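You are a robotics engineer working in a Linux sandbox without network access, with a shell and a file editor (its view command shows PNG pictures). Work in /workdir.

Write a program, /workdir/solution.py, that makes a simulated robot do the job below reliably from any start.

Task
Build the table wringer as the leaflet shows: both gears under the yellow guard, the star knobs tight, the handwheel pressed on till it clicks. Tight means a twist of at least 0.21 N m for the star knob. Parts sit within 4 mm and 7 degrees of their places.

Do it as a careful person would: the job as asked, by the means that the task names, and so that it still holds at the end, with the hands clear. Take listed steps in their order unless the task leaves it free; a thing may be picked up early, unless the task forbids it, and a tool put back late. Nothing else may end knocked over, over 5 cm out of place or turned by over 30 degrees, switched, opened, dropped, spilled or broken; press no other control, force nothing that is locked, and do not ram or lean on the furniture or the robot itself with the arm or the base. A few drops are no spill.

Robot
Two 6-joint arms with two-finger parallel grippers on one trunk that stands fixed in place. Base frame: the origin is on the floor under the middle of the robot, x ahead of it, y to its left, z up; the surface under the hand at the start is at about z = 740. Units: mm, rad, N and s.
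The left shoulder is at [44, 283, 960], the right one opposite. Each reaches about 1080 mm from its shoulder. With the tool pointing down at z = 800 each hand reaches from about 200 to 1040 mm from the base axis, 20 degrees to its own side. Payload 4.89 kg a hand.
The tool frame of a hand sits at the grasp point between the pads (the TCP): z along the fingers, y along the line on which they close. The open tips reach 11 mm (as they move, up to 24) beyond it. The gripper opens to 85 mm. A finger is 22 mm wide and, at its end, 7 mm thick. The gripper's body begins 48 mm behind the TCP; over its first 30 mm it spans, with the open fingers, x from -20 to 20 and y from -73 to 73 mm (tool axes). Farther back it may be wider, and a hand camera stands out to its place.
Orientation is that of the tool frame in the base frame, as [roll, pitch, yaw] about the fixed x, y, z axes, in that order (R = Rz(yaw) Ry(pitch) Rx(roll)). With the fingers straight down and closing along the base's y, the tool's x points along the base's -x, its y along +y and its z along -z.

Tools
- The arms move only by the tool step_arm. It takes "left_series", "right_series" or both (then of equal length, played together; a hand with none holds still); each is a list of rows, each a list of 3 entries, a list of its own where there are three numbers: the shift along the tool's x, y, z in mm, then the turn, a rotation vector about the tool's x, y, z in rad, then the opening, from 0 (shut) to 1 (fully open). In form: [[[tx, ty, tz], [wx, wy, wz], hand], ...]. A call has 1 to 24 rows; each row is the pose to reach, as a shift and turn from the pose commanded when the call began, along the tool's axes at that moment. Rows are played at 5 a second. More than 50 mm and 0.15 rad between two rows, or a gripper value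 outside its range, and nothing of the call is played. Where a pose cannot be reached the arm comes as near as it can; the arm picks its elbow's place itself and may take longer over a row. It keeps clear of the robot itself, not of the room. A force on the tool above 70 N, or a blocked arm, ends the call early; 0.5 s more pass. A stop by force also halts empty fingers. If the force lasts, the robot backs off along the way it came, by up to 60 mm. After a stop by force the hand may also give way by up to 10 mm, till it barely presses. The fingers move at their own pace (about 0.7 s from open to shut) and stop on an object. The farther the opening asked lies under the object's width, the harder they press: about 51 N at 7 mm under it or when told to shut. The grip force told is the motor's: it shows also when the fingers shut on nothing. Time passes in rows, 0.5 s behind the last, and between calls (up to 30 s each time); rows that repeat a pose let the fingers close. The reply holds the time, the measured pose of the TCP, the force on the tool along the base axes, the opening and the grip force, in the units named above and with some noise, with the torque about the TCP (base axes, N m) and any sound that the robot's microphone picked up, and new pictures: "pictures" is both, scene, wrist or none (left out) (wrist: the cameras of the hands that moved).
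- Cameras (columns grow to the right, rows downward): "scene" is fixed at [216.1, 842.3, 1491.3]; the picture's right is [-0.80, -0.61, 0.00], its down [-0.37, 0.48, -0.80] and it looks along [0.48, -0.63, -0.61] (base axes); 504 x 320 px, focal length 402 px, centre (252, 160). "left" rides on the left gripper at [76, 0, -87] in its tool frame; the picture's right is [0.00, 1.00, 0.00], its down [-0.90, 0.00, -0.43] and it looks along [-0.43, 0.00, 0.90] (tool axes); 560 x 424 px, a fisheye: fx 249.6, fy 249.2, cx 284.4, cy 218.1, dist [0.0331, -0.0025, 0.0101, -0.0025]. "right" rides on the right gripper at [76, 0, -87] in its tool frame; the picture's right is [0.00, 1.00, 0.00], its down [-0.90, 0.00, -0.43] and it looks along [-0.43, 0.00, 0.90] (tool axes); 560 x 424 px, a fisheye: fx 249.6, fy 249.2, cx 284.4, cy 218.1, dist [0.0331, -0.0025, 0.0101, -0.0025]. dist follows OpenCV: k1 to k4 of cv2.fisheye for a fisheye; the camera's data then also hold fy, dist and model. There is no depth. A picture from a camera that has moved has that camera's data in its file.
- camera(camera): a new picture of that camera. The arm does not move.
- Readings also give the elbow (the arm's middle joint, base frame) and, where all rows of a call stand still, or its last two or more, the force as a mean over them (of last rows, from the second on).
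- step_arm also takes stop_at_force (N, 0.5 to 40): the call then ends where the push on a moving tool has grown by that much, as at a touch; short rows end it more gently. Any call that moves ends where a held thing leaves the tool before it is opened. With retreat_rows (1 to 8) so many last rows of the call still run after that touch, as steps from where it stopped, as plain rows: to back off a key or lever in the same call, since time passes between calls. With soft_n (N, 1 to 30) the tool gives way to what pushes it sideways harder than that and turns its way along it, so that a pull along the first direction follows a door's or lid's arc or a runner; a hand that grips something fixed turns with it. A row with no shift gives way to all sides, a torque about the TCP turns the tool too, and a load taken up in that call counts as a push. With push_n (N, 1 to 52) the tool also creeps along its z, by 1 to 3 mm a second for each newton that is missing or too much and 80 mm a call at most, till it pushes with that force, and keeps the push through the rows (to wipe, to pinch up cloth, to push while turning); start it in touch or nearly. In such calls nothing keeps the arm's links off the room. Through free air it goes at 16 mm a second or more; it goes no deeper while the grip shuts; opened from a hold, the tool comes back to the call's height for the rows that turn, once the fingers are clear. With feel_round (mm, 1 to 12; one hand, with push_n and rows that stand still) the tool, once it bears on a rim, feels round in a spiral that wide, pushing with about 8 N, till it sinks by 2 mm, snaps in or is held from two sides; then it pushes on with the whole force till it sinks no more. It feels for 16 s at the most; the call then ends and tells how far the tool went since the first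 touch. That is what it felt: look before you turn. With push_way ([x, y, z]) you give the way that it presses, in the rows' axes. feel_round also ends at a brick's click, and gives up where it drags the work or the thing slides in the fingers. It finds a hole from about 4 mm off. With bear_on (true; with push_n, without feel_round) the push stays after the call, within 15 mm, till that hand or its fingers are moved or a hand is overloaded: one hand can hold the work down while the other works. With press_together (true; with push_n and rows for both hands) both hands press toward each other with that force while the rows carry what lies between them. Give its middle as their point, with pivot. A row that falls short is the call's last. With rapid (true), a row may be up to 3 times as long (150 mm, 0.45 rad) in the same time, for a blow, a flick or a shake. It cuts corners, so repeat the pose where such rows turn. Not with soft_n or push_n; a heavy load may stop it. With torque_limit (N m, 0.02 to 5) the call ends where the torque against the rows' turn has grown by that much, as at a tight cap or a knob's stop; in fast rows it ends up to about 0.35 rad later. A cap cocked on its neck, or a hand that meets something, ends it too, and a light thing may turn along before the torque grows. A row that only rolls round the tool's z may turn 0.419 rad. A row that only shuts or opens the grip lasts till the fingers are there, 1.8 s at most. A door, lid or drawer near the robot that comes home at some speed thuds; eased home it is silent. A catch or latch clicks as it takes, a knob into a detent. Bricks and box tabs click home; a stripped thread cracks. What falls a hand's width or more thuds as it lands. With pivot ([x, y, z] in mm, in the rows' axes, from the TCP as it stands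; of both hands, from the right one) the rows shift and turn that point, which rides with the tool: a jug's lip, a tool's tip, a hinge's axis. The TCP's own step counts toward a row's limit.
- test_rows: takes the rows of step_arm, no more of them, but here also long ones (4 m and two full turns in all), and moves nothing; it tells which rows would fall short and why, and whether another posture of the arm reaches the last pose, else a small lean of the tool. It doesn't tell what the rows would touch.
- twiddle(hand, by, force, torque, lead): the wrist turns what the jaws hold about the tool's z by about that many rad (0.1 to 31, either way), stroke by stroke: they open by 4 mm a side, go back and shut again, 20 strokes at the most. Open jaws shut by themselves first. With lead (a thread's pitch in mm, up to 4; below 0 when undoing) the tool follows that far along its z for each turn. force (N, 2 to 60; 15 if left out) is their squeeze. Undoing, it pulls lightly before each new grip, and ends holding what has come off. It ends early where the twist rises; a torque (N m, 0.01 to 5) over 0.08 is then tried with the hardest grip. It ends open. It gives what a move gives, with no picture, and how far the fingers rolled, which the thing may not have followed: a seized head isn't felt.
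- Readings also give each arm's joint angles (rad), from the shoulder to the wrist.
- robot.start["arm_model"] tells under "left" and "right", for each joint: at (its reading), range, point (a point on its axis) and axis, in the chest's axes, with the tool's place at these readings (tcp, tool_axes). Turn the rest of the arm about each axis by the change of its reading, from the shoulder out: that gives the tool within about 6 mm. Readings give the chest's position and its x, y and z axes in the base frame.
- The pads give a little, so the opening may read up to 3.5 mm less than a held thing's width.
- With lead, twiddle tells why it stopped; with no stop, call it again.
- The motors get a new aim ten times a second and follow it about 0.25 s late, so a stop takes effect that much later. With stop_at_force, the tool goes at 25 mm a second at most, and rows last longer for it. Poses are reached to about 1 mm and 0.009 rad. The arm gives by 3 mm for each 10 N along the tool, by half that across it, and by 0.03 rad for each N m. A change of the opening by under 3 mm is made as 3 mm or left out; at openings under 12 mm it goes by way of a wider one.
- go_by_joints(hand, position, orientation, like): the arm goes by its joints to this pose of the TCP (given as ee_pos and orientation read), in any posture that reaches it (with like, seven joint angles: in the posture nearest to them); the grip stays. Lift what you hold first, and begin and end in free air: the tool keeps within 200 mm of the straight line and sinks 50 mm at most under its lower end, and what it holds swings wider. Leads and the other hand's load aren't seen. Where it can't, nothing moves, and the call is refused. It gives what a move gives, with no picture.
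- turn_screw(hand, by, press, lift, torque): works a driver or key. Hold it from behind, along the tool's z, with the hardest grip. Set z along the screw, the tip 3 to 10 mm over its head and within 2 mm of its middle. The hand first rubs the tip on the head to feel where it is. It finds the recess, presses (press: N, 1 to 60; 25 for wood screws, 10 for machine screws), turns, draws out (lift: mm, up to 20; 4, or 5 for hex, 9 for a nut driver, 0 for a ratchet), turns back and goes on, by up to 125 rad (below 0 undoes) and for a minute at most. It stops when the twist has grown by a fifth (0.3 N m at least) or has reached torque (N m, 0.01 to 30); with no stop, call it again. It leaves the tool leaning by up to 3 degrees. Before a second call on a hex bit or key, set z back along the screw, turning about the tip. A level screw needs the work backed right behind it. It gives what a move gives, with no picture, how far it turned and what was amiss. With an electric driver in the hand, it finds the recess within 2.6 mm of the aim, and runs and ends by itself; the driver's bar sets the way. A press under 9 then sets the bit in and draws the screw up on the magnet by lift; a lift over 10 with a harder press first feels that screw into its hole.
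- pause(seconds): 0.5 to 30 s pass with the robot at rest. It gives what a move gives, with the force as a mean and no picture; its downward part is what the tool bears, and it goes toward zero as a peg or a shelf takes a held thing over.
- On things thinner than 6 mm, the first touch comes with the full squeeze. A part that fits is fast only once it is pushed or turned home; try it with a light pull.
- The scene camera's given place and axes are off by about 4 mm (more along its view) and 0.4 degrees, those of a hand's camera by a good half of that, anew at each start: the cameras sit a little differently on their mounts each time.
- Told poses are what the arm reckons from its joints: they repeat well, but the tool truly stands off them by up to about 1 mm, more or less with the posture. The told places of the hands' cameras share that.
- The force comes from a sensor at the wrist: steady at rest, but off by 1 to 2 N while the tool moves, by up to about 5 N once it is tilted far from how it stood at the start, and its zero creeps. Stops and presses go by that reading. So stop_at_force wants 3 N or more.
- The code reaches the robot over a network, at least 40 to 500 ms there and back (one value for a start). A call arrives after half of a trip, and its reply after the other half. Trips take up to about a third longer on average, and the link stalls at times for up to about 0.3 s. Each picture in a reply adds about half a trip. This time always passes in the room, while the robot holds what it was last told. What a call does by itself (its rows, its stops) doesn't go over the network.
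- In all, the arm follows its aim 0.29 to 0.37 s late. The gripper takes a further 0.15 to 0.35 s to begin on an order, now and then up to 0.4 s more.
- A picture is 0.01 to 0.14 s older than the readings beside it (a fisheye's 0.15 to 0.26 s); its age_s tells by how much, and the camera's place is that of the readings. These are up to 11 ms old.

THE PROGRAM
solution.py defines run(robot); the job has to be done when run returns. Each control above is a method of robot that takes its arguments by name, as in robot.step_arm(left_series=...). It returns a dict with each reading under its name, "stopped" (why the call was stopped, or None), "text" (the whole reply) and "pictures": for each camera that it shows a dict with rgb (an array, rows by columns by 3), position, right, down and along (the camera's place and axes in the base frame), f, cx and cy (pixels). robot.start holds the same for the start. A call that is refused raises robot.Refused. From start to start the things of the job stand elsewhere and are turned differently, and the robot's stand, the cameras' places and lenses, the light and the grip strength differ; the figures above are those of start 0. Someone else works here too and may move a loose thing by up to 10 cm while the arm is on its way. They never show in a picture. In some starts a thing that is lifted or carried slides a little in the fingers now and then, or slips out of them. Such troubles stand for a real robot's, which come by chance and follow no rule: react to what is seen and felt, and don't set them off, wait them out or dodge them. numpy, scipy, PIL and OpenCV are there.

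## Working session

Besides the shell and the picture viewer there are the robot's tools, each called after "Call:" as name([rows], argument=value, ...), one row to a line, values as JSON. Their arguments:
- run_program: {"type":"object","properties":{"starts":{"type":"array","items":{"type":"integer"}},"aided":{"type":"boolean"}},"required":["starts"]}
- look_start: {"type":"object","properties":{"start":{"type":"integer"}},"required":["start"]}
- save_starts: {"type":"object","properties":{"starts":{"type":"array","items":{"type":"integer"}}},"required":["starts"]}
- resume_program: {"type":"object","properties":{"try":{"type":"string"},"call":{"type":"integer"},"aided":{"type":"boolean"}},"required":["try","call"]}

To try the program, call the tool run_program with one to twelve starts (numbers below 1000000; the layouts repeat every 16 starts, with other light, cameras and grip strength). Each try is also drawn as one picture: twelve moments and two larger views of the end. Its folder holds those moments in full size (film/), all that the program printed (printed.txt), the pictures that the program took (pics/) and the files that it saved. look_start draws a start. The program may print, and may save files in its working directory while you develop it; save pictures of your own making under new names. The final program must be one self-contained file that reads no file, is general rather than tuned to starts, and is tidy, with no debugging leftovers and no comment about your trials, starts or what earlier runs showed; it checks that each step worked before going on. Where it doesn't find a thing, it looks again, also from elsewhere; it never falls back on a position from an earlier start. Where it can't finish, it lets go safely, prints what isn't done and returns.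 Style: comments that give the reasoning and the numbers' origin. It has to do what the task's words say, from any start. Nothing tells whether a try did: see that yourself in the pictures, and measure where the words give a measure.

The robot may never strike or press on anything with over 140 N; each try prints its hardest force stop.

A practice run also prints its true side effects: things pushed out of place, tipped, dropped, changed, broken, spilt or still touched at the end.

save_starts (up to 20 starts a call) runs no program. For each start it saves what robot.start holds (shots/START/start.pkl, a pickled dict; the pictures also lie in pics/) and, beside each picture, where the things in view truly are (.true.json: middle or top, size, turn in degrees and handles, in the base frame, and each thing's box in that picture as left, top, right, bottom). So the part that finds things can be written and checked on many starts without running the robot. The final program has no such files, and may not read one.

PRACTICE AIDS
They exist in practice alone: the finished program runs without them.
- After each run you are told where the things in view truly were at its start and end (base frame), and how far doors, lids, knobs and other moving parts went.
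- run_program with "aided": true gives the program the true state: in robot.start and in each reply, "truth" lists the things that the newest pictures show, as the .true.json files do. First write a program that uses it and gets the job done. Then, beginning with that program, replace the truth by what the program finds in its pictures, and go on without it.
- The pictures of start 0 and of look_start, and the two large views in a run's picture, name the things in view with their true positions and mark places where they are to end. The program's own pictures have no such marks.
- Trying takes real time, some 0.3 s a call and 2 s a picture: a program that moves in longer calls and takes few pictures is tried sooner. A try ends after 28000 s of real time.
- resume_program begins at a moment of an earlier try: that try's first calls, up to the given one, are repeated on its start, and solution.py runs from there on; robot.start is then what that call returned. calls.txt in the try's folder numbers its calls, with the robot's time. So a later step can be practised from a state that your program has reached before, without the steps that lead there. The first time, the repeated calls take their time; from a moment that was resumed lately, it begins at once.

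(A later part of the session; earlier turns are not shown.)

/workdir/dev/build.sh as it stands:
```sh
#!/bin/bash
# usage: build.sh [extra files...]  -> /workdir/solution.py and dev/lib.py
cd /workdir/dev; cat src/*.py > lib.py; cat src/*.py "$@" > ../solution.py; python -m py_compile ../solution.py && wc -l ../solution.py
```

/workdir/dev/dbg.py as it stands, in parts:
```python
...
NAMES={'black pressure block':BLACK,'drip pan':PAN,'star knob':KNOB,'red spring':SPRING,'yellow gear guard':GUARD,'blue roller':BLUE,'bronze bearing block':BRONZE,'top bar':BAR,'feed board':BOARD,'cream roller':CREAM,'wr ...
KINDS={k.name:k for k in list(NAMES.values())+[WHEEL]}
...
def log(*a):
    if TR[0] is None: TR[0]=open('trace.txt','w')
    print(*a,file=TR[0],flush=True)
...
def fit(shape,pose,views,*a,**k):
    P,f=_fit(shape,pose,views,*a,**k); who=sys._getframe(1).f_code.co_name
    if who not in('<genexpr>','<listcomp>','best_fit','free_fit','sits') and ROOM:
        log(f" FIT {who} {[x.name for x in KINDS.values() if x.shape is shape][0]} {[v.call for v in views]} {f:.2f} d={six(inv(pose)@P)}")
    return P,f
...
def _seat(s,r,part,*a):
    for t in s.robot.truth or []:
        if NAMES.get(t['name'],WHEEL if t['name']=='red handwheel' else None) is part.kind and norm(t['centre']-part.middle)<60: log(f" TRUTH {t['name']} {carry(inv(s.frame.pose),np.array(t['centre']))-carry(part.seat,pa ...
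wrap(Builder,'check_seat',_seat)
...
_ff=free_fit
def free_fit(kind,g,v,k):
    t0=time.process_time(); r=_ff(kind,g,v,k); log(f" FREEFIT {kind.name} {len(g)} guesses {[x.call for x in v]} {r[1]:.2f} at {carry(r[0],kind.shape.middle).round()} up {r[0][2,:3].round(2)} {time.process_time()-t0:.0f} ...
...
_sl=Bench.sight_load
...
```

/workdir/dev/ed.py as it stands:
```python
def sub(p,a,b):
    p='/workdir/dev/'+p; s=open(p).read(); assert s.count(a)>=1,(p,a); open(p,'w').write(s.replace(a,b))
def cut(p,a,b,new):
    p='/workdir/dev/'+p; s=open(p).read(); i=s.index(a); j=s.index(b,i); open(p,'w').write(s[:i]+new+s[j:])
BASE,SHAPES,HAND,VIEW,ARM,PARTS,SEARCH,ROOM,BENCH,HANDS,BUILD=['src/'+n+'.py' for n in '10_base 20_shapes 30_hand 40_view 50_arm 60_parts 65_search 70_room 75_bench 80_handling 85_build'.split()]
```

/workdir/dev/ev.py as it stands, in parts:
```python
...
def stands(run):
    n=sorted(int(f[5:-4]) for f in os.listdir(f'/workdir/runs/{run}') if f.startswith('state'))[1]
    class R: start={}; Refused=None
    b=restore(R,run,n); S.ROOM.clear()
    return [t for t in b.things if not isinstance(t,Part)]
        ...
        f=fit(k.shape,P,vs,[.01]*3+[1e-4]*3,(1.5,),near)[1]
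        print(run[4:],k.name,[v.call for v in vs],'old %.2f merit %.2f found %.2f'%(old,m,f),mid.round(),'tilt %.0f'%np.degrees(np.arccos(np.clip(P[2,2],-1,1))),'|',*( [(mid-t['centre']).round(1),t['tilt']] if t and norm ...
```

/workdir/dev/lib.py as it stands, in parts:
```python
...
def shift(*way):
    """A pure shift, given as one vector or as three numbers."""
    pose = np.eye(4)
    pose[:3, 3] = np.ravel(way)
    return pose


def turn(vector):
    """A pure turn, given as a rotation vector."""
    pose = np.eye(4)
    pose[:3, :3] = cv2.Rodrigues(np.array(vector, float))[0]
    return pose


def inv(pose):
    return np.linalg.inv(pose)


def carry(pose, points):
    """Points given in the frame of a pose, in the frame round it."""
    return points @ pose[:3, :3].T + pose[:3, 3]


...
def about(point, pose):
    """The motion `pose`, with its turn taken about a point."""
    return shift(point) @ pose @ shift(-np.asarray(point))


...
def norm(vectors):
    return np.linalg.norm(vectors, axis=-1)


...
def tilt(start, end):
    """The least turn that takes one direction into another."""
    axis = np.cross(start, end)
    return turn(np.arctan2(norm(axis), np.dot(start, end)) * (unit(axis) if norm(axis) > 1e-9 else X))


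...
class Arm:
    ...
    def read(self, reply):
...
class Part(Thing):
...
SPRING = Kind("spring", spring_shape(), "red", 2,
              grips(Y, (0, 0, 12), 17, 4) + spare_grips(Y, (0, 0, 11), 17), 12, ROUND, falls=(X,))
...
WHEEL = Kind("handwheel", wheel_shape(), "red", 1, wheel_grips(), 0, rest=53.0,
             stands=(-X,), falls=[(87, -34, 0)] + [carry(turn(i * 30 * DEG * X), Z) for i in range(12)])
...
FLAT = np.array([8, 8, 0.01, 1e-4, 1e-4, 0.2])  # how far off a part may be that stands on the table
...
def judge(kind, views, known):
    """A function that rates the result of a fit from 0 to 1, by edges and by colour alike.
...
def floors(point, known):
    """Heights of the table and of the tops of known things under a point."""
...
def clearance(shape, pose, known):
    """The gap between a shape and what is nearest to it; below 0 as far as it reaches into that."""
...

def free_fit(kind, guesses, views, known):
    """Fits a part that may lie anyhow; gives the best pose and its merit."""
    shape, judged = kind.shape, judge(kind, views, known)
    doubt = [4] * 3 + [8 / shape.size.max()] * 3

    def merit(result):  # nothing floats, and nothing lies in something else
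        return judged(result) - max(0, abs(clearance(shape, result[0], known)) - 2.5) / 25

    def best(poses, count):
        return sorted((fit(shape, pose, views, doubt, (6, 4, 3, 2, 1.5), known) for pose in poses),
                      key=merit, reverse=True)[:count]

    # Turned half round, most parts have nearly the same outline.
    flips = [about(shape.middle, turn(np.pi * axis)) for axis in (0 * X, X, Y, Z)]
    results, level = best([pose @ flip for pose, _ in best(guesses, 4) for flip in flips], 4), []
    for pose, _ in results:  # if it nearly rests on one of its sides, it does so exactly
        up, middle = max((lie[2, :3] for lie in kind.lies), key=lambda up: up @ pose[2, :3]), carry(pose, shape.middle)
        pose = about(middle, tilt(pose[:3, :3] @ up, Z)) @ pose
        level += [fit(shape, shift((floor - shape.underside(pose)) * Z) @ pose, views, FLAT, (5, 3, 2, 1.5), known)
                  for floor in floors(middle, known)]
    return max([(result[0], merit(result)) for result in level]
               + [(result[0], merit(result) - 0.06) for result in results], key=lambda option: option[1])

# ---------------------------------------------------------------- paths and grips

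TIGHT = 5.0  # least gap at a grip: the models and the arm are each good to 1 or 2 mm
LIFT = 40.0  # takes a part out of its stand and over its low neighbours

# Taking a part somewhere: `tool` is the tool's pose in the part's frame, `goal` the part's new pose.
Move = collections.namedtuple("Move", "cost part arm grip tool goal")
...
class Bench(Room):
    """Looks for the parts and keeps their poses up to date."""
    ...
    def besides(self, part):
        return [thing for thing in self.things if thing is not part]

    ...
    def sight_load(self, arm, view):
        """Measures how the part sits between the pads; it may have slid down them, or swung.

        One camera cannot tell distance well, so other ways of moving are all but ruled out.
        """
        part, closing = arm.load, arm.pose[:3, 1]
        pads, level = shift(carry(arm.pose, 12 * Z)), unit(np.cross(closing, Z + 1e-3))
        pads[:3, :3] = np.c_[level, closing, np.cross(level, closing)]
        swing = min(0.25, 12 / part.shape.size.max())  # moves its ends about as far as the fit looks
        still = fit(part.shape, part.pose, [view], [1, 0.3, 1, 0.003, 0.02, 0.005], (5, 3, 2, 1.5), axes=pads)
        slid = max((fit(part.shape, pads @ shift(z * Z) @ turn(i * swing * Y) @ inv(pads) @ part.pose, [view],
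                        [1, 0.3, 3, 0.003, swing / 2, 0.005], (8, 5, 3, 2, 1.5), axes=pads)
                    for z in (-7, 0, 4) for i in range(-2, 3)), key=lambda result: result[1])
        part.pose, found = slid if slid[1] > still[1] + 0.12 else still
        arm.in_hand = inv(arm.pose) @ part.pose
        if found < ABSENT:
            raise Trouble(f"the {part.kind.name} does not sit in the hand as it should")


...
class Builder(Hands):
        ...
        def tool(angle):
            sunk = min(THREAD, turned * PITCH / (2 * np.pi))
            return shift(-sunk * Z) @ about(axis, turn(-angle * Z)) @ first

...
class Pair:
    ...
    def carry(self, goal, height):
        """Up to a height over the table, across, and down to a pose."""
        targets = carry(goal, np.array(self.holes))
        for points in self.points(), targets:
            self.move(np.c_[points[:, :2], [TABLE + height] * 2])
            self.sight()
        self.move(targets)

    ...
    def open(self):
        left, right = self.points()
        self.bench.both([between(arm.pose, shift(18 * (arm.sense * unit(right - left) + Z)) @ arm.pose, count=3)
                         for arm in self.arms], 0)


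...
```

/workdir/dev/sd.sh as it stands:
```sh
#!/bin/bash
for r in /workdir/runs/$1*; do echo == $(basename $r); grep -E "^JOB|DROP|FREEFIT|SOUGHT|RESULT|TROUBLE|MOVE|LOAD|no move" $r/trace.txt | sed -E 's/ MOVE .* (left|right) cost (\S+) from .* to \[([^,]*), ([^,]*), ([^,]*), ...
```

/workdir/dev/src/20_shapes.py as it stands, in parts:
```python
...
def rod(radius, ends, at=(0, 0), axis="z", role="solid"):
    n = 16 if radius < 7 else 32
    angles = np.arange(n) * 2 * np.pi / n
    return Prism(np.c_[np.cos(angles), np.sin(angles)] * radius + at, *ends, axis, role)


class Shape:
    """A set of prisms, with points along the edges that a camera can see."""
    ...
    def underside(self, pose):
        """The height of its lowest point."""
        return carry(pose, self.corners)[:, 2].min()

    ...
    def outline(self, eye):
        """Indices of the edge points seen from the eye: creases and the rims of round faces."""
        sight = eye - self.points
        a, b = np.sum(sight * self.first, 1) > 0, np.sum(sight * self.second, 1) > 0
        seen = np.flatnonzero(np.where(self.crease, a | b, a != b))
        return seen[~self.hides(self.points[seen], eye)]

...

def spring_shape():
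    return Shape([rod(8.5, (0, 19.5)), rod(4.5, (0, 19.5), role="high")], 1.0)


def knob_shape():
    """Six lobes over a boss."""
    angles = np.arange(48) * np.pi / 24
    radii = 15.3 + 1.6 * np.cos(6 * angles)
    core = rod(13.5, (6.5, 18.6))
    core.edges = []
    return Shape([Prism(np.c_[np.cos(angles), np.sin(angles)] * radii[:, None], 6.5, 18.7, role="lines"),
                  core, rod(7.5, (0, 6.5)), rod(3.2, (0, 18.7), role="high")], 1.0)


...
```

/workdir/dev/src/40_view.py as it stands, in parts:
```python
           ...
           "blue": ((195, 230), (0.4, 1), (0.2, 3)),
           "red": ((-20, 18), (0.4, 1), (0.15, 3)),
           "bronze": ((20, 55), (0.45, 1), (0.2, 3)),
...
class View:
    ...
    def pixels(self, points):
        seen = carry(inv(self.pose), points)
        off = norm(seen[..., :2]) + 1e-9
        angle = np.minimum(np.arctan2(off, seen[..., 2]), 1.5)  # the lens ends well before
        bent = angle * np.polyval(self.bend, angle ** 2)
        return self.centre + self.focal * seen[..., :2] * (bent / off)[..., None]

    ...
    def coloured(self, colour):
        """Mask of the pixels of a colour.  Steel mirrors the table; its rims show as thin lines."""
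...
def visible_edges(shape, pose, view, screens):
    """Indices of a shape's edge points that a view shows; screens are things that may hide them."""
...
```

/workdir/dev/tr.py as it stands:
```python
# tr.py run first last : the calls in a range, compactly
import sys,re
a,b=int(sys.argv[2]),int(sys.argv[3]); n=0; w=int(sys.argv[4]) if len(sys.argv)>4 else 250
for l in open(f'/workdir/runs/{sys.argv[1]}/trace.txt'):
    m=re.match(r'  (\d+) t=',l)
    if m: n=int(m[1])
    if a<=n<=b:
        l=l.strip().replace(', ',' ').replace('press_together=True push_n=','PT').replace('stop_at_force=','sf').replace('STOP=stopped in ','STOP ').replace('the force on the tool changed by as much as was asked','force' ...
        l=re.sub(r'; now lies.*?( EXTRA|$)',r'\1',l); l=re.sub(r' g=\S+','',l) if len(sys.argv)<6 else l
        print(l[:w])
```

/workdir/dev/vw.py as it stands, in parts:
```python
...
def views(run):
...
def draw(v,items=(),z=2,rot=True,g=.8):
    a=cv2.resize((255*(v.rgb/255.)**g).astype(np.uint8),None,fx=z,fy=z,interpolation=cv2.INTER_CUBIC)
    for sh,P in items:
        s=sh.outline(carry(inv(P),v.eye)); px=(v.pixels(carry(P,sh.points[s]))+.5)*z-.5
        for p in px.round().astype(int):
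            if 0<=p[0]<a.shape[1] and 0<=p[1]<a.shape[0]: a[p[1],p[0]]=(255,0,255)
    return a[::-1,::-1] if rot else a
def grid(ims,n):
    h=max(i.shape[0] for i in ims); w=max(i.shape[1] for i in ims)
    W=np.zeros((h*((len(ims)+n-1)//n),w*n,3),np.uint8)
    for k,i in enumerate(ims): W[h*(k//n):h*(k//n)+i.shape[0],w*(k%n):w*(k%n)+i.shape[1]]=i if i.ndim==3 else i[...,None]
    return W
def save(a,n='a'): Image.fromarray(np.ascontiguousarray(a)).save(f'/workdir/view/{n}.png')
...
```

View /workdir/view/a.png

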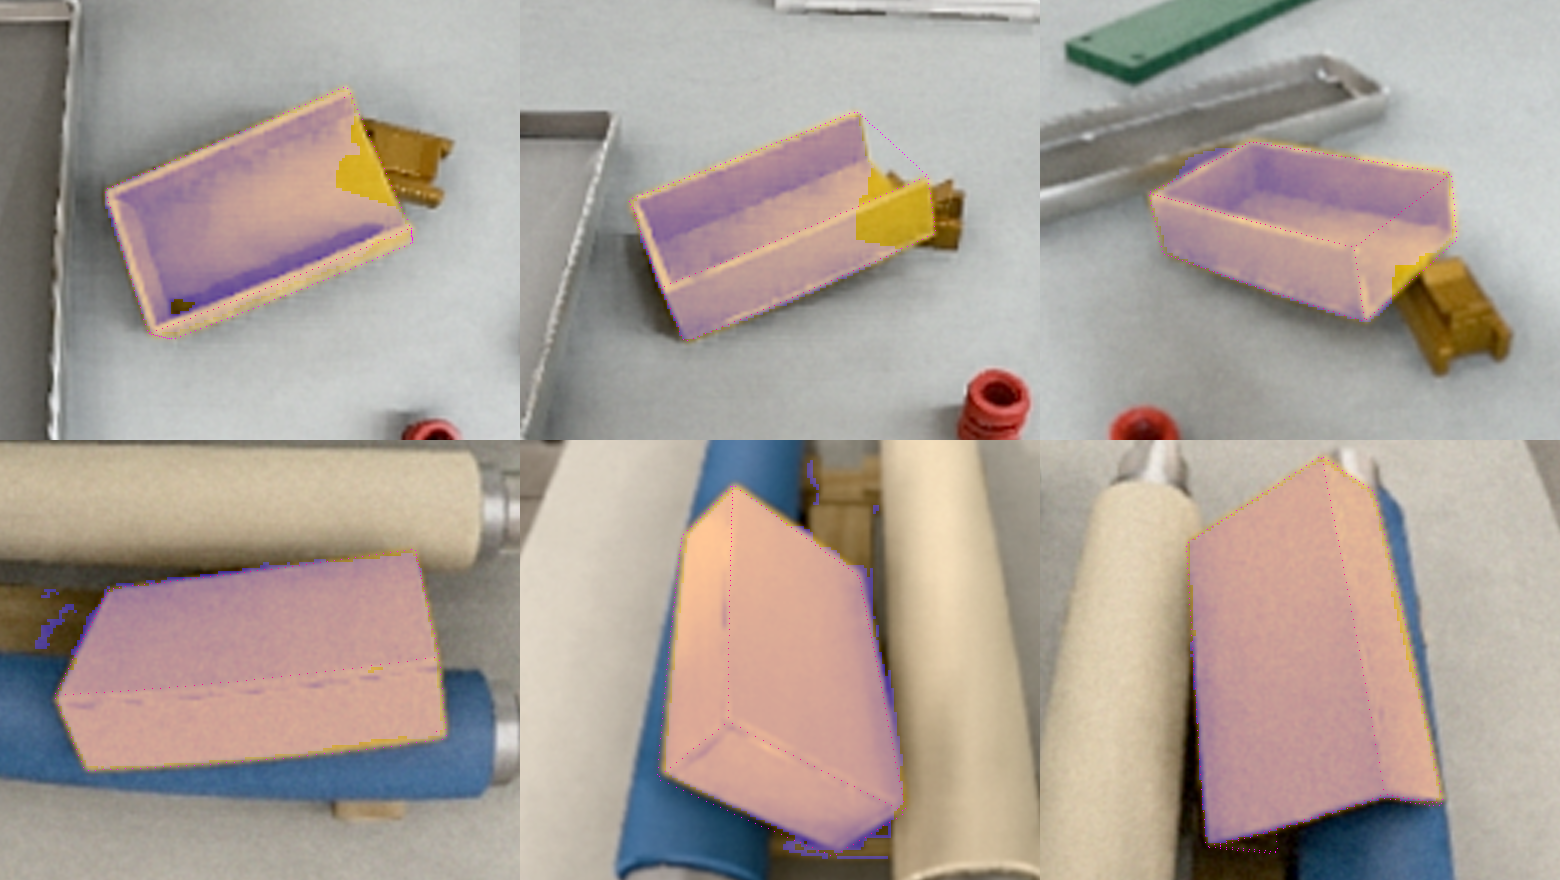

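```bash
cd /workdir/dev; cat > e.py <<'E'
from ed import *
s=open('/workdir/dev/'+SEARCH).read()
s=s[:s.index('def free_fit')]+'''def free_fit(kind, guesses, views, known):
    """Fits a part that may lie anyhow; gives the best pose and its merit."""
    shape, judged = kind.shape, judge(kind, views, known)
    doubt = [4] * 3 + [8 / shape.size.max()] * 3

    def merit(result):  # nothing floats, and nothing lies in something else
        return judged(result) - max(0, abs(clearance(shape, result[0], known)) - 2.5) / 25

    def rank(result):  # of two poses that fit as well, the one that explains more edges is right
        edges = sum(len(visible_edges(shape, result[0], view, known)) for view in views)
        return merit(result) + 0.15 * np.log1p(edges * result[1])

    def best(poses):
        return sorted((fit(shape, pose, views, doubt, (6, 4, 3, 2, 1.5), known) for pose in poses),
                      key=rank, reverse=True)[:4]

    # Turned half round, most parts have nearly the same outline.
    flips = [about(shape.middle, turn(np.pi * axis)) for axis in (0 * X, X, Y, Z)]
    results, level = best(pose @ flip for pose, _ in best(guesses) for flip in flips), []
    for pose, _ in results:  # if it nearly rests on one of its sides, it does so exactly
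        up = max((lie[2, :3] for lie in kind.lies), key=lambda up: up @ pose[2, :3])
        middle = carry(pose, shape.middle)
        pose = about(middle, tilt(pose[:3, :3] @ up, Z)) @ pose
        level += [fit(shape, shift((floor - shape.underside(pose)) * Z) @ pose, views, FLAT, (5, 3, 2, 1.5), known)
                  for floor in floors(middle, known)]
    flat = max(level, key=rank)
    result = flat if rank(flat) > rank(results[0]) - 0.1 else results[0]
    return result[0], merit(result)
'''
open('/workdir/dev/'+SEARCH,'w').write(s)
cut(BENCH,'        swing = min(0.25','        arm.in_hand = inv','''        merit, swing = judge(part.kind, [view], self.besides(part)), min(0.04, 4 / part.shape.size.max())
        still = fit(part.shape, part.pose, [view], [1, 0.3, 1, 0.003, 0.02, 0.005], (5, 3, 2, 1.5), axes=pads)
        slid = max((fit(part.shape, pads @ shift(z * Z) @ turn(i * swing * Y) @ inv(pads) @ part.pose, [view],
                        [1, 0.3, 2, 0.003, swing / 2, 0.005], (5, 3, 2, 1.5), axes=pads)
                    for z in (-12, -8, -4, 0, 4) for i in (-1, 0, 1)), key=merit)
        result = slid if merit(slid) > merit(still) + 0.06 else still
        part.pose, found = result[0], merit(result)
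''')
E
python e.py; ./build.sh dbg.py; cat > ev2.py <<'E'
# offline evaluation of sight_load
from ev import *
import types
for run in sys.argv[1:]:
    st=stands(run)
    for v in views(run):
        l=v.log
        if not(l['load'] and l.get('truth')): continue
        k=KINDS[l['load']]; P=l['tool']@l['in_hand']; m=carry(P,k.shape.middle)
        T=[t for t in l['truth'] if NAMES.get(t['name'],WHEEL if t['name']=='red handwheel' else None) is k]
        if not T: continue
        t=min(T,key=lambda t:norm(t['centre']-m))
        b=Bench.__new__(Bench); b.things=[Part(KINDS[n],Q) for n,Q in l['things'] if norm(Q-P).max()>1e-3]+st
        part=Part(k,P); a=v.arm; a.load=part; a.in_hand=l['in_hand']
        try: S._sl(b,a,v); tr=''
        except Trouble: tr='TROUBLE'
        f=fit(k.shape,part.pose,[v],[.01]*3+[1e-4]*3,(1.5,))[1]; mer=judge(k,[v],b.things)((part.pose,f))
        e0=t['centre']-m; e1=t['centre']-part.middle; tl=np.degrees(np.arccos(np.clip(part.pose[2,2],-1,1)))
        print(run[4:],v.call,k.name.replace(' ','_'),'merit %.2f found %.2f'%(mer,f),'e0 %.1f e1 %.1f'%(norm(e0),norm(e1)),e1.round(1),'tilt %.0f'%tl,t['tilt'],tr,flush=True)
E
(OMP_NUM_THREADS=1 python ev2.py 030_start3{3,5,6,7,8,9} 030_start4{0,1} > /tmp/e1.txt 2>&1 &  OMP_NUM_THREADS=1 python ev2.py 031_start4{2,3} 032_start{34,49,53,56}  > /tmp/e2.txt 2>&1; wait); cat /tmp/e1.txt /tmp/e2.txt > /tmp/e.txt; awk '$9>2.6||$11>2.4||$5<0.45' /tmp/e.txt; awk '{n[$3]++; s[$3]+=$5; if(!($3 in m)||$5<m[$3])m[$3]=$5; e[$3]+=$11} END{for(k in n) print k,n[k],s[k]/n[k],m[k],e[k]/n[k]}' /tmp/e.txt
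```

```text
2403 ../solution.py
start35 92 drip_pan merit 0.65 found 0.65 e0 0.9 e1 3.0 [-0.2  0.2  3. ] tilt 0 0 
start35 201 spring merit 0.42 found 0.45 e0 1.8 e1 1.4 [1.3 0.1 0.2] tilt 0 1 
start35 217 guard merit 0.72 found 0.66 e0 1.7 e1 2.5 [-0.4 -0.2  2.5] tilt 1 1 
start36 76 bronze_block merit 0.79 found 0.71 e0 2.7 e1 1.6 [ 1.5 -0.2 -0.6] tilt 0 0 
start36 91 drip_pan merit 0.66 found 0.66 e0 1.6 e1 2.8 [0.6 2.7 0.3] tilt 0 0 
start36 122 cream_roller merit 0.31 found 0.52 e0 2.2 e1 0.9 [ 0.5  0.7 -0.3] tilt 30 97 
start37 54 drip_pan merit 0.71 found 0.71 e0 1.1 e1 2.5 [ 0.9 -0.6  2.2] tilt 1 0 
start37 104 spring merit 0.60 found 0.53 e0 2.1 e1 3.7 [ 2.3  0.4 -2.9] tilt 1 1 
start38 124 cream_roller merit 0.62 found 0.88 e0 1.5 e1 2.9 [ 0.4  2.5 -1.4] tilt 22 90 
start38 143 blue_roller merit 0.71 found 0.86 e0 3.9 e1 2.9 [ 1.   2.  -1.8] tilt 7 89 
start38 204 spring merit 0.37 found 0.39 e0 1.5 e1 0.7 [0.3 0.6 0.1] tilt 0 0 
start38 222 guard merit 0.77 found 0.97 e0 7.9 e1 1.6 [-0.1  1.3 -1. ] tilt 1 1 
start38 237 top_bar merit 0.56 found 0.87 e0 7.6 e1 3.9 [ 0.5 -2.7 -2.8] tilt 2 2 
start38 400 feed_board merit 0.56 found 0.92 e0 6.3 e1 2.0 [-0.1 -0.3 -2. ] tilt 0 0 
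start38 501 handwheel merit 0.78 found 0.84 e0 8.6 e1 3.3 [ 2.7  0.3 -1.8] tilt 10 90 
start39 95 drip_pan merit 0.70 found 0.70 e0 0.8 e1 5.3 [-0.1 -0.2  5.3] tilt 1 0 
start39 114 cream_roller merit 0.62 found 0.86 e0 4.3 e1 0.6 [ 0.4 -0.4 -0.3] tilt 15 89 
start39 231 spring merit 0.44 found 0.38 e0 11.0 e1 10.9 [-8.2  0.3  7.1] tilt 0 39 
start39 239 spring merit 0.60 found 0.60 e0 18.5 e1 18.5 [-15.8   0.9   9.6] tilt 0 42 
start40 116 drip_pan merit 0.60 found 0.60 e0 1.0 e1 2.6 [-0.8 -1.4  2.1] tilt 0 0 
start42 89 bronze_block merit 0.55 found 0.63 e0 8.0 e1 7.2 [4.9 5.2 1.1] tilt 95 89 
start42 223 spring merit 0.85 found 0.89 e0 2.8 e1 2.7 [-1.  -0.6  2.4] tilt 0 1 
start42 266 star_knob merit 0.73 found 0.92 e0 6.4 e1 6.6 [-0.2 -0.9  6.5] tilt 0 178 
start42 503 star_knob merit 0.70 found 0.95 e0 6.6 e1 6.0 [ 0.1 -0.8  5.9] tilt 1 178 
start42 517 star_knob merit 0.55 found 0.37 e0 3.4 e1 4.4 [3.9 1.6 1.3] tilt 0 180 
start43 604 bronze_block merit 0.60 found 0.47 e0 7.1 e1 6.2 [ 4.3  4.2 -1.6] tilt 93 86 
start43 618 bronze_block merit 0.73 found 0.58 e0 9.1 e1 8.9 [-0.6  0.9 -8.8] tilt 1 178 
start34 258 spring merit 0.82 found 0.81 e0 3.4 e1 3.6 [ 0.4 -1.   3.4] tilt 3 2 
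start34 303 top_bar merit 0.45 found 0.59 e0 8.1 e1 1.4 [-0.3 -0.  -1.4] tilt 2 4 
start49 116 drip_pan merit 0.65 found 0.65 e0 1.4 e1 6.5 [-0.  -0.3  6.5] tilt 0 0 
start49 134 cream_roller merit 0.40 found 0.68 e0 1.4 e1 1.9 [-1.2  1.4 -0.2] tilt 22 90 
start49 146 cream_roller merit 0.10 found 0.24 e0 1.1 e1 0.2 [ 0.1 -0.1  0.1] tilt 23 98 TROUBLE
start49 211 spring merit 0.57 found 0.51 e0 5.9 e1 5.3 [ 2.2  0.2 -4.8] tilt 0 1 
start49 221 spring merit 0.59 found 0.54 e0 3.5 e1 4.4 [ 0.8 -0.1 -4.3] tilt 0 1 
start49 341 star_knob merit 0.70 found 0.80 e0 0.9 e1 2.6 [-0.9  0.1  2.5] tilt 3 0 
start49 414 feed_board merit 0.51 found 0.87 e0 5.0 e1 1.2 [-0.1 -1.2  0.2] tilt 3 3 
start49 453 feed_board merit 0.42 found 0.84 e0 0.7 e1 0.6 [-0.2 -0.6 -0. ] tilt 0 0 
start53 87 spring merit 0.65 found 0.62 e0 3.1 e1 2.5 [ 1.9 -0.3 -1.7] tilt 0 1 
start53 167 drip_pan merit 0.77 found 0.77 e0 2.4 e1 3.6 [ 0.7 -0.9  3.4] tilt 0 0 
start53 347 spring merit 0.54 found 0.55 e0 1.4 e1 3.7 [ 1.9 -0.4 -3.1] tilt 2 0 
start53 357 spring merit 0.37 found 0.43 e0 9.9 e1 9.8 [9.8 0.2 1. ] tilt 0 70 
start53 367 spring merit 0.37 found 0.53 e0 7.3 e1 8.1 [ 4.   0.4 -7. ] tilt 2 52 
start56 116 bronze_block merit 0.67 found 0.61 e0 9.2 e1 8.6 [5.6 5.8 2.9] tilt 93 93 
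drip_pan 14 0.674286 0.54 2.75714
guard 12 0.774167 0.64 1.48333
cream_roller 11 0.469091 0.10 1.43636
handwheel 1 0.78 0.78 3.3
top_bar 9 0.567778 0.45 1.02222
feed_board 14 0.543571 0.42 0.985714
black_block 22 0.678636 0.53 1.04545
blue_roller 9 0.682222 0.64 1.35556
spring 33 0.557273 0.37 3.21212
star_knob 25 0.662 0.48 1.632
bronze_block 40 0.7915 0.55 1.72
```

```bash
cd /workdir/dev; grep spring /tmp/e.txt; cat > t.py <<'E'
from vw import *
ims=[]
for run,cs in (('030_start35',(201,)),('030_start37',(104,)),('030_start38',(204,)),('032_start49',(211,221)),('032_start53',(87,333,347))):
  V={v.call:v for v in views(run)}
  for c in cs:
    v=V[c]; P=v.tool@v.log['in_hand']; m=carry(P,SPRING.shape.middle)
    t=min((t for t in v.log['truth'] if 'spring' in t['name']),key=lambda t:norm(t['centre']-m)); print(t)
    P=shift(t['centre']-m)@P
    a=draw(v,[(SPRING.shape,P)],5,rot=False,g=.6); px=(v.pixels(carry(P,SPRING.shape.middle)[None])[0]*5).astype(int)
    b=cv2.resize(np.uint8(v.coloured('red')*v.clear),None,fx=5,fy=5,interpolation=0); b=cv2.morphologyEx(b,cv2.MORPH_GRADIENT,np.ones((2,2),np.uint8)); a[b>0]=(0,255,0)
    ims.append(a[max(0,px[1]-200):px[1]+200,px[0]-200:px[0]+200][::-1,::-1])
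save(grid(ims,4))
E
python t.py
```

```text
start33 217 spring merit 0.50 found 0.48 e0 1.4 e1 1.4 [ 0.9 -0.6 -0.9] tilt 1 0 
start33 232 spring merit 0.64 found 0.54 e0 1.2 e1 1.3 [ 1.  -0.6  0.6] tilt 0 1 
start35 185 spring merit 0.50 found 0.46 e0 1.7 e1 1.9 [ 1.8 -0.1  0.7] tilt 0 0 
start35 201 spring merit 0.42 found 0.45 e0 1.8 e1 1.4 [1.3 0.1 0.2] tilt 0 1 
start36 186 spring merit 0.59 found 0.56 e0 1.5 e1 1.3 [1.2 0.1 0.4] tilt 2 1 
start36 203 spring merit 0.52 found 0.51 e0 1.6 e1 1.3 [ 0.7 -0.4 -1.1] tilt 0 0 
start37 92 spring merit 0.64 found 0.53 e0 0.3 e1 1.2 [-0.7  0.  -0.9] tilt 1 1 
start37 104 spring merit 0.60 found 0.53 e0 2.1 e1 3.7 [ 2.3  0.4 -2.9] tilt 1 1 
start38 189 spring merit 0.45 found 0.41 e0 1.8 e1 1.6 [ 1.5  0.4 -0.5] tilt 0 0 
start38 204 spring merit 0.37 found 0.39 e0 1.5 e1 0.7 [0.3 0.6 0.1] tilt 0 0 
start39 204 spring merit 0.49 found 0.46 e0 2.4 e1 2.4 [ 2.2  1.1 -0.2] tilt 0 0 
start39 221 spring merit 0.52 found 0.45 e0 1.8 e1 1.8 [ 1.7  0.5 -0.3] tilt 0 1 
start39 231 spring merit 0.44 found 0.38 e0 11.0 e1 10.9 [-8.2  0.3  7.1] tilt 0 39 
start39 239 spring merit 0.60 found 0.60 e0 18.5 e1 18.5 [-15.8   0.9   9.6] tilt 0 42 
start39 269 spring merit 0.60 found 0.52 e0 1.8 e1 1.9 [ 1.8  0.3 -0.6] tilt 1 0 
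start41 196 spring merit 0.57 found 0.51 e0 0.5 e1 0.5 [0.5 0.1 0.1] tilt 1 0 
start41 213 spring merit 0.59 found 0.53 e0 2.5 e1 2.1 [ 2.1 -0.4  0.3] tilt 0 0 
start42 223 spring merit 0.85 found 0.89 e0 2.8 e1 2.7 [-1.  -0.6  2.4] tilt 0 1 
start43 264 spring merit 0.57 found 0.43 e0 2.2 e1 1.9 [-1.   0.5  1.6] tilt 0 1 
start43 819 spring merit 0.58 found 0.47 e0 1.6 e1 1.5 [ 1.3 -0.4 -0.5] tilt 0 180 
start43 849 spring merit 0.58 found 0.40 e0 2.2 e1 2.4 [-1.7 -1.3  1.1] tilt 1 178 
start34 240 spring merit 0.59 found 0.52 e0 1.0 e1 1.1 [0.9 0.5 0.4] tilt 0 1 
start34 258 spring merit 0.82 found 0.81 e0 3.4 e1 3.6 [ 0.4 -1.   3.4] tilt 3 2 
start34 270 spring merit 0.56 found 0.46 e0 1.2 e1 1.1 [ 1.1 -0.2 -0.2] tilt 0 0 
start49 211 spring merit 0.57 found 0.51 e0 5.9 e1 5.3 [ 2.2  0.2 -4.8] tilt 0 1 
start49 221 spring merit 0.59 found 0.54 e0 3.5 e1 4.4 [ 0.8 -0.1 -4.3] tilt 0 1 
start49 235 spring merit 0.61 found 0.65 e0 0.7 e1 0.8 [ 0.8 -0.1  0. ] tilt 0 1 
start53 87 spring merit 0.65 found 0.62 e0 3.1 e1 2.5 [ 1.9 -0.3 -1.7] tilt 0 1 
start53 99 spring merit 0.50 found 0.44 e0 1.9 e1 1.4 [ 0.2  0.6 -1.2] tilt 1 0 
start53 333 spring merit 0.60 found 0.52 e0 1.9 e1 1.8 [0.2 0.5 1.7] tilt 0 0 
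start53 347 spring merit 0.54 found 0.55 e0 1.4 e1 3.7 [ 1.9 -0.4 -3.1] tilt 2 0 
start53 357 spring merit 0.37 found 0.43 e0 9.9 e1 9.8 [9.8 0.2 1. ] tilt 0 70 
start53 367 spring merit 0.37 found 0.53 e0 7.3 e1 8.1 [ 4.   0.4 -7. ] tilt 2 52 
{'name': 'red spring', 'centre': [857.0, -118.0, 934.0], 'size': [18.0, 17.0, 20.0], 'yaw': -151.0, 'tilt': 1, 'foot_top_z': [924.0, 944.0]}
{'name': 'red spring', 'centre': [767.0, 265.0, 791.0], 'size': [18.0, 17.0, 20.0], 'yaw': 2.0, 'tilt': 1, 'foot_top_z': [781.0, 801.0]}
{'name': 'red spring', 'centre': [864.0, -42.0, 935.0], 'size': [18.0, 17.0, 20.0], 'yaw': -129.0, 'tilt': 0, 'foot_top_z': [925.0, 945.0]}
{'name': 'red spring', 'centre': [898.0, 189.0, 928.0], 'size': [18.0, 17.0, 20.0], 'yaw': -174.0, 'tilt': 1, 'foot_top_z': [917.0, 938.0]}
{'name': 'red spring', 'centre': [901.0, 189.0, 931.0], 'size': [18.0, 17.0, 20.0], 'yaw': -174.0, 'tilt': 1, 'foot_top_z': [921.0, 941.0]}
{'name': 'red spring', 'centre': [1038.0, 267.0, 790.0], 'size': [18.0, 17.0, 20.0], 'yaw': 1.0, 'tilt': 1, 'foot_top_z': [780.0, 800.0]}
{'name': 'red spring', 'centre': [904.0, 215.0, 936.0], 'size': [18.0, 17.0, 20.0], 'yaw': 72.0, 'tilt': 0, 'foot_top_z': [926.0, 946.0]}
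{'name': 'red spring', 'centre': [898.0, -17.0, 934.0], 'size': [18.0, 17.0, 20.0], 'yaw': 13.0, 'tilt': 0, 'foot_top_z': [924.0, 944.0]}
```

View /workdir/view/a.png

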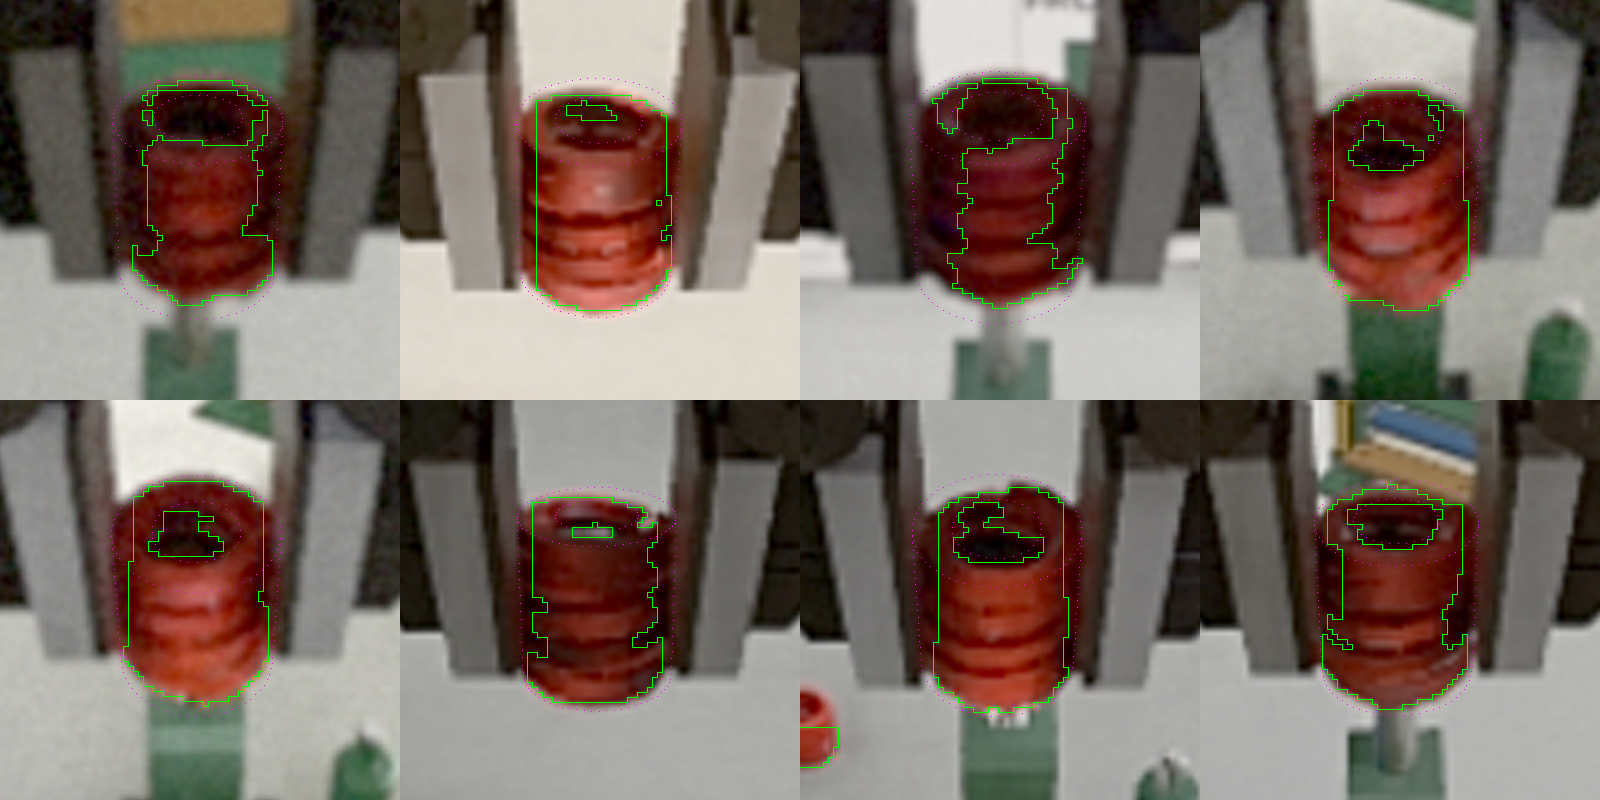

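```bash
cd /workdir/dev; cat > e.py <<'E'
from ed import *
cut(SHAPES,'def spring_shape():','def knob_shape','''def spring_shape():
    """The round wire takes the corners off its outline; an unseen core gives the true length."""
    core = rod(0.5, (0, 19.6))
    core.edges = []
    return Shape([core, rod(8.2, (0.8, 18.8))] + [rod(4.4, (0.8, 18.8), role=end) for end in ("low", "high")], 1.0)


''')
sub(VIEW,'"red": ((-20, 18), (0.4, 1), (0.15, 3))','"red": ((-20, 18), (0.4, 1), (0.1, 3))')
sub(BENCH,'''        result = slid if merit(slid) > merit(still) + 0.06 else still
        part.pose, found = result[0], merit(result)
''','''        part.pose, found = slid if merit(slid) > merit(still) + 0.1 else still
        import solution; solution.GAIN=merit(slid)-merit(still); solution.SLID=slid[0]
''')
sub('ev2.py',"t['tilt'],tr,flush","t['tilt'],tr,'gain %.2f e2 %.1f'%(S.GAIN,norm(t['centre']-carry(S.SLID,k.shape.middle))),flush")
E
python e.py; ./build.sh dbg.py;
(OMP_NUM_THREADS=1 python ev2.py 030_start3{3,5,6,7,8,9} 030_start4{0,1} > /tmp/e1.txt 2>&1 &  OMP_NUM_THREADS=1 python ev2.py 032_start{34,49,53,56}  > /tmp/e2.txt 2>&1; wait); cat /tmp/e1.txt /tmp/e2.txt > /tmp/e.txt; awk '$9>2.6||$11>2.4||$(NF-2)>0.04' /tmp/e.txt; awk '{n[$3]++; s[$3]+=$5; if(!($3 in m)||$5<m[$3])m[$3]=$5; e[$3]+=$11} END{for(k in n) print k,n[k],s[k]/n[k],m[k],e[k]/n[k]}' /tmp/e.txt
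```

```text
2406 ../solution.py
start33 338 star_knob merit 0.64 found 0.68 e0 0.7 e1 0.9 [-0.1 -0.4  0.8] tilt 1 1  gain 0.05 e2 0.7
start35 92 drip_pan merit 0.57 found 0.57 e0 0.9 e1 1.5 [-0.1  0.2  1.5] tilt 1 0  gain 0.07 e2 3.0
start35 105 drip_pan merit 0.77 found 0.77 e0 0.3 e1 2.4 [-0.3  0.7  2.3] tilt 1 0  gain 0.14 e2 2.4
start35 201 spring merit 0.59 found 0.55 e0 1.8 e1 2.9 [ 1.4  0.2 -2.6] tilt 1 1  gain 0.11 e2 2.9
start35 217 guard merit 0.72 found 0.66 e0 1.7 e1 2.5 [-0.4 -0.2  2.5] tilt 1 1  gain 0.03 e2 3.1
start36 76 bronze_block merit 0.79 found 0.71 e0 2.7 e1 1.6 [ 1.5 -0.2 -0.6] tilt 0 0  gain 0.03 e2 2.8
start36 91 drip_pan merit 0.66 found 0.66 e0 1.6 e1 2.8 [0.6 2.7 0.3] tilt 0 0  gain 0.01 e2 3.1
start36 186 spring merit 0.64 found 0.52 e0 1.5 e1 0.6 [ 0.5  0.1 -0.2] tilt 1 1  gain 0.05 e2 0.5
start36 220 guard merit 0.68 found 0.69 e0 0.5 e1 1.5 [ 0.6 -0.1  1.4] tilt 0 1  gain 0.05 e2 2.7
start37 54 drip_pan merit 0.71 found 0.71 e0 1.1 e1 2.5 [ 0.9 -0.6  2.2] tilt 1 0  gain 0.02 e2 2.5
start37 79 bronze_block merit 0.76 found 0.66 e0 1.0 e1 1.1 [-0.6  0.8 -0.3] tilt 0 0  gain 0.06 e2 1.3
start38 49 guard merit 0.88 found 0.91 e0 1.3 e1 1.7 [-1.2  1.2  0.1] tilt 0 0  gain 0.05 e2 2.0
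start38 124 cream_roller merit 0.62 found 0.88 e0 1.5 e1 2.9 [ 0.4  2.5 -1.4] tilt 22 90  gain 0.00 e2 3.0
start38 143 blue_roller merit 0.71 found 0.86 e0 3.9 e1 2.9 [ 1.   2.  -1.8] tilt 7 89  gain 0.01 e2 2.3
start38 222 guard merit 0.77 found 0.97 e0 7.9 e1 1.6 [-0.1  1.3 -1. ] tilt 1 1  gain 0.36 e2 1.6
start38 237 top_bar merit 0.56 found 0.87 e0 7.6 e1 3.9 [ 0.5 -2.7 -2.8] tilt 2 2  gain 0.00 e2 3.7
start38 252 star_knob merit 0.41 found 0.26 e0 1.0 e1 0.8 [-0.3  0.6  0.3] tilt 1 0  gain 0.07 e2 2.4
start38 400 feed_board merit 0.56 found 0.92 e0 6.3 e1 2.0 [-0.1 -0.3 -2. ] tilt 0 0  gain 0.00 e2 1.6
start38 501 handwheel merit 0.78 found 0.84 e0 8.6 e1 3.3 [ 2.7  0.3 -1.8] tilt 10 90  gain 0.18 e2 3.3
start39 95 drip_pan merit 0.61 found 0.61 e0 0.8 e1 1.1 [-0.8 -0.1 -0.7] tilt 1 0  gain 0.10 e2 5.3
start39 114 cream_roller merit 0.54 found 0.74 e0 4.3 e1 2.4 [ 1.  -0.8 -2. ] tilt 15 89  gain 0.08 e2 0.6
start39 231 spring merit 0.53 found 0.37 e0 10.9 e1 10.9 [-8.7  0.3  6.4] tilt 0 39  gain 0.06 e2 9.3
start39 239 spring merit 0.50 found 0.45 e0 18.4 e1 18.4 [-16.    0.9   9.2] tilt 1 42  gain 0.05 e2 20.4
start40 73 bronze_block merit 0.73 found 0.58 e0 0.4 e1 1.0 [-0.5 -0.7  0.4] tilt 0 0  gain 0.05 e2 2.1
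start40 101 bronze_block merit 0.78 found 0.68 e0 0.6 e1 1.0 [-0.3  0.7  0.6] tilt 1 0  gain 0.06 e2 0.8
start40 116 drip_pan merit 0.60 found 0.60 e0 1.0 e1 2.6 [-0.8 -1.4  2.1] tilt 0 0  gain 0.02 e2 3.8
start41 117 drip_pan merit 0.69 found 0.69 e0 1.0 e1 1.6 [0.7 0.9 1.2] tilt 1 0  gain 0.08 e2 2.3
start34 240 spring merit 0.66 found 0.53 e0 0.9 e1 0.6 [-0.2  0.5 -0. ] tilt 1 1  gain 0.09 e2 0.5
start34 258 spring merit 0.72 found 0.61 e0 3.3 e1 3.1 [ 0.5 -0.9  2.9] tilt 0 2  gain 0.09 e2 0.4
start34 303 top_bar merit 0.45 found 0.59 e0 8.1 e1 1.4 [-0.3 -0.  -1.4] tilt 2 4  gain 0.20 e2 1.4
start49 116 drip_pan merit 0.65 found 0.65 e0 1.4 e1 6.5 [-0.  -0.3  6.5] tilt 0 0  gain 0.11 e2 6.5
start49 146 cream_roller merit 0.10 found 0.24 e0 1.1 e1 0.2 [ 0.1 -0.1  0.1] tilt 23 98  gain 0.05 e2 4.9
start49 178 black_block merit 0.71 found 0.74 e0 2.0 e1 1.1 [-1.  -0.4  0.4] tilt 3 0  gain 0.10 e2 1.1
start49 211 spring merit 0.77 found 0.66 e0 6.0 e1 0.2 [0.1 0.  0.2] tilt 3 1  gain 0.37 e2 0.2
start49 221 spring merit 0.68 found 0.53 e0 3.6 e1 3.2 [ 1.8 -0.1 -2.6] tilt 1 1  gain 0.10 e2 1.4
start49 341 star_knob merit 0.63 found 0.62 e0 0.9 e1 1.3 [-0.3  0.5  1.2] tilt 1 0  gain 0.08 e2 2.6
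start49 414 feed_board merit 0.51 found 0.87 e0 5.0 e1 1.2 [-0.1 -1.2  0.2] tilt 3 3  gain 0.26 e2 1.2
start53 87 spring merit 0.68 found 0.55 e0 3.1 e1 2.4 [ 2.2 -0.2 -0.9] tilt 0 1  gain 0.01 e2 4.5
start53 167 drip_pan merit 0.71 found 0.71 e0 2.4 e1 2.1 [ 0.7 -0.9  1.8] tilt 1 0  gain 0.07 e2 3.6
start53 357 spring merit 0.41 found 0.48 e0 9.9 e1 9.6 [ 9.5  0.2 -1.5] tilt 2 70  gain 0.11 e2 9.6
start53 367 spring merit 0.33 found 0.38 e0 7.3 e1 7.1 [ 4.2  0.3 -5.7] tilt 0 52  gain 0.06 e2 7.0
start56 116 bronze_block merit 0.60 found 0.48 e0 9.2 e1 8.7 [5.9 6.  2.5] tilt 91 93  gain 0.08 e2 8.6
drip_pan 14 0.651429 0.54 2.19286
guard 11 0.78 0.64 1.46364
cream_roller 11 0.461818 0.10 1.6
handwheel 1 0.78 0.78 3.3
top_bar 9 0.567778 0.45 1.02222
feed_board 14 0.543571 0.42 0.985714
black_block 21 0.674762 0.53 1.05238
blue_roller 9 0.682222 0.64 1.35556
spring 29 0.655172 0.33 2.70345
star_knob 21 0.657143 0.41 0.938095
bronze_block 29 0.791379 0.60 1.33103
```

```bash
cd /workdir/dev; ./sd.sh 031_start42 | tail -32; python tr.py 031_start42 505 530 200
```

```text
JOB 0 black block call 359 t 888.3
 mv right 0.0 ->814.2,-295.3,817.9 0 0
 DROP at [ 814. -295. 832.]
 FREEFIT 192 guesses [383, 385] 0.37 at [1093. -127. 800.] up [-0.05 -0.86 0.51] 7s
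 FREEFIT 192 guesses [388, 390, 393] 0.58 at [634. 107. 754.] up [-0. 0. 1.] 11s
 SOUGHT mid [634. 106.8 754.2] up [-0. 0. 1.] tilt 0 | err [-96. 331.8 0.2] tilt 57
TROUBLE no grip brings a black block to its place
TROUBLE no grip brings a black block to its place
TROUBLE no grip brings a black block to its place
 RESULT black block FAILED
JOB 0 spring call 414 t 1053.8
 mv left 0.5 ->736.1,127.9,925.3 10 10
 DROP at [737. 128. 937.]
 FREEFIT 25 guesses [438, 440, 443] 0.76 at [722. 98. 748.] up [-1. -0. 0.] 1s
 SOUGHT mid [722.5 98.1 748.5] up [-1. -0. 0.] tilt 90 | err [ 0.5 0.1 -0.5] tilt 90
TROUBLE no grip brings a spring to its place
TROUBLE no grip brings a spring to its place
TROUBLE no grip brings a spring to its place
 RESULT spring FAILED
JOB 0 star knob call 464 t 1236.0
 mv left 0.5 ->815.4,115.1,850.6 10 10
 DROP at [816. 115. 860.]
 FREEFIT 97 guesses [488, 491, 494] 0.77 at [751. 100. 743.] up [0. 0.03 1. ] 4s
 SOUGHT mid [750.7 99.8 743. ] up [0. 0.03 1. ] tilt 2 | err [-0.3 -0.2 -6. ] tilt 180
 mv left 4.2 ->662.2,206.9,740.0 39 40
 mv right 1.5 ->662.2,206.9,740.0 0 0
 LOAD moved [2.2, 8.5, -5.6, 25.3, -6.8, -0.0]
TROUBLE the star knob met something as it was put down
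TROUBLE no free way for the right arm
TROUBLE no free way for the right arm
 RESULT star knob FAILED
TROUBLE no free way for the right arm
505 t=1341.0 lower<set_down l4 sf5 p=[675.9 208.0 766.4] f=[0.1 0.2 -0.5] o=30.7
506 t=1342.5 grip<let_go l1 p=[675.9 207.9 766.6] f=[0.3 -0.1 -0.5] o=42.7
507 t=1344.1 let_go<set_down l4 p=[717.2 207.5 817.1] f=[-0.2 0.1 -0.8] o=42.7
MOVE star knob right cost 1.5 from [662.3 207.6 740.0 0.0 0.0 -45.0] to [662.2 206.9 740.0 -0.0 -0.0 -45.0] leans 0 0 skew 0
508 t=1349.1 travel<park l11 p=[520.3 500.2 1040.4] f=[0.4 0.2 -0.3] o=42.7
509 t=1354.2 travel<take r20 p=[678.5 184.7 841.9] f=[0.0 -0.1 -0.3] o=42.5
510 t=1355.3 travel<take r1 p=[662.5 207.1 832.9] f=[0.0 0.8 0.4] o=42.5
FIT take star knob [511] 0.48 d=[-0.9 -3.4 -0.0 0.0 -0.0 0.5]
512 t=1357.2 take<take r3 p=[659.3 206.3 792.9] f=[-0.1 0.4 0.1] o=42.5
513 t=1359.1 take<take r2 sf10 p=[659.4 206.3 768.0] f=[-0.3 0.1 0.3] o=42.5
514 t=1361.4 grip<take r1 p=[659.4 206.4 768.2] f=[0.1 0.1 0.3] o=30.5
515 t=1362.9 take<take r3 p=[658.8 206.1 807.4] f=[0.1 0.7 -0.4] o=30.5
516 t=1364.0 travel<set_down r1 p=[663.2 206.9 808.6] f=[-0.1 0.7 0.0] o=30.5
FIT sight_load star knob [517] 0.36 d=[-0.4 -0.8 -0.9 -0.2 0.1 -0.0]
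LOAD moved [2.2 8.5 -5.6 25.3 -6.8 -0.0]
518 t=1366.0 lower<set_down r5 p=[664.2 208.3 798.4] f=[0.5 0.7 0.0] o=30.5 EXTRA={'right hand out of reach approached as far as the arm can': 'row 3 (row 3: joint 3 at its end (1 is at the shoulder);
519 t=1367.1 lower<set_down r6 sf5 p=[664.4 208.3 798.2] f=[0.4 0.6 -0.4] o=30.5 EXTRA={'right hand out of reach approached as far as the arm can': 'row 1 (row 1: joint 3 at its end (1 is at the shoul
520 t=1368.6 set_down<recover r3 p=[662.7 206.6 823.6] f=[0.5 0.8 0.0] o=30.5 EXTRA={'right hand out of reach approached as far as the arm can': 'row 3 (row 3: joint 3 at its end (1 is at the shoulder
TROUBLE the star knob met something as it was put down
TROUBLE no free way for the right arm
TROUBLE no free way for the right arm
RESULT star knob FAILED
TROUBLE no free way for the right arm
```

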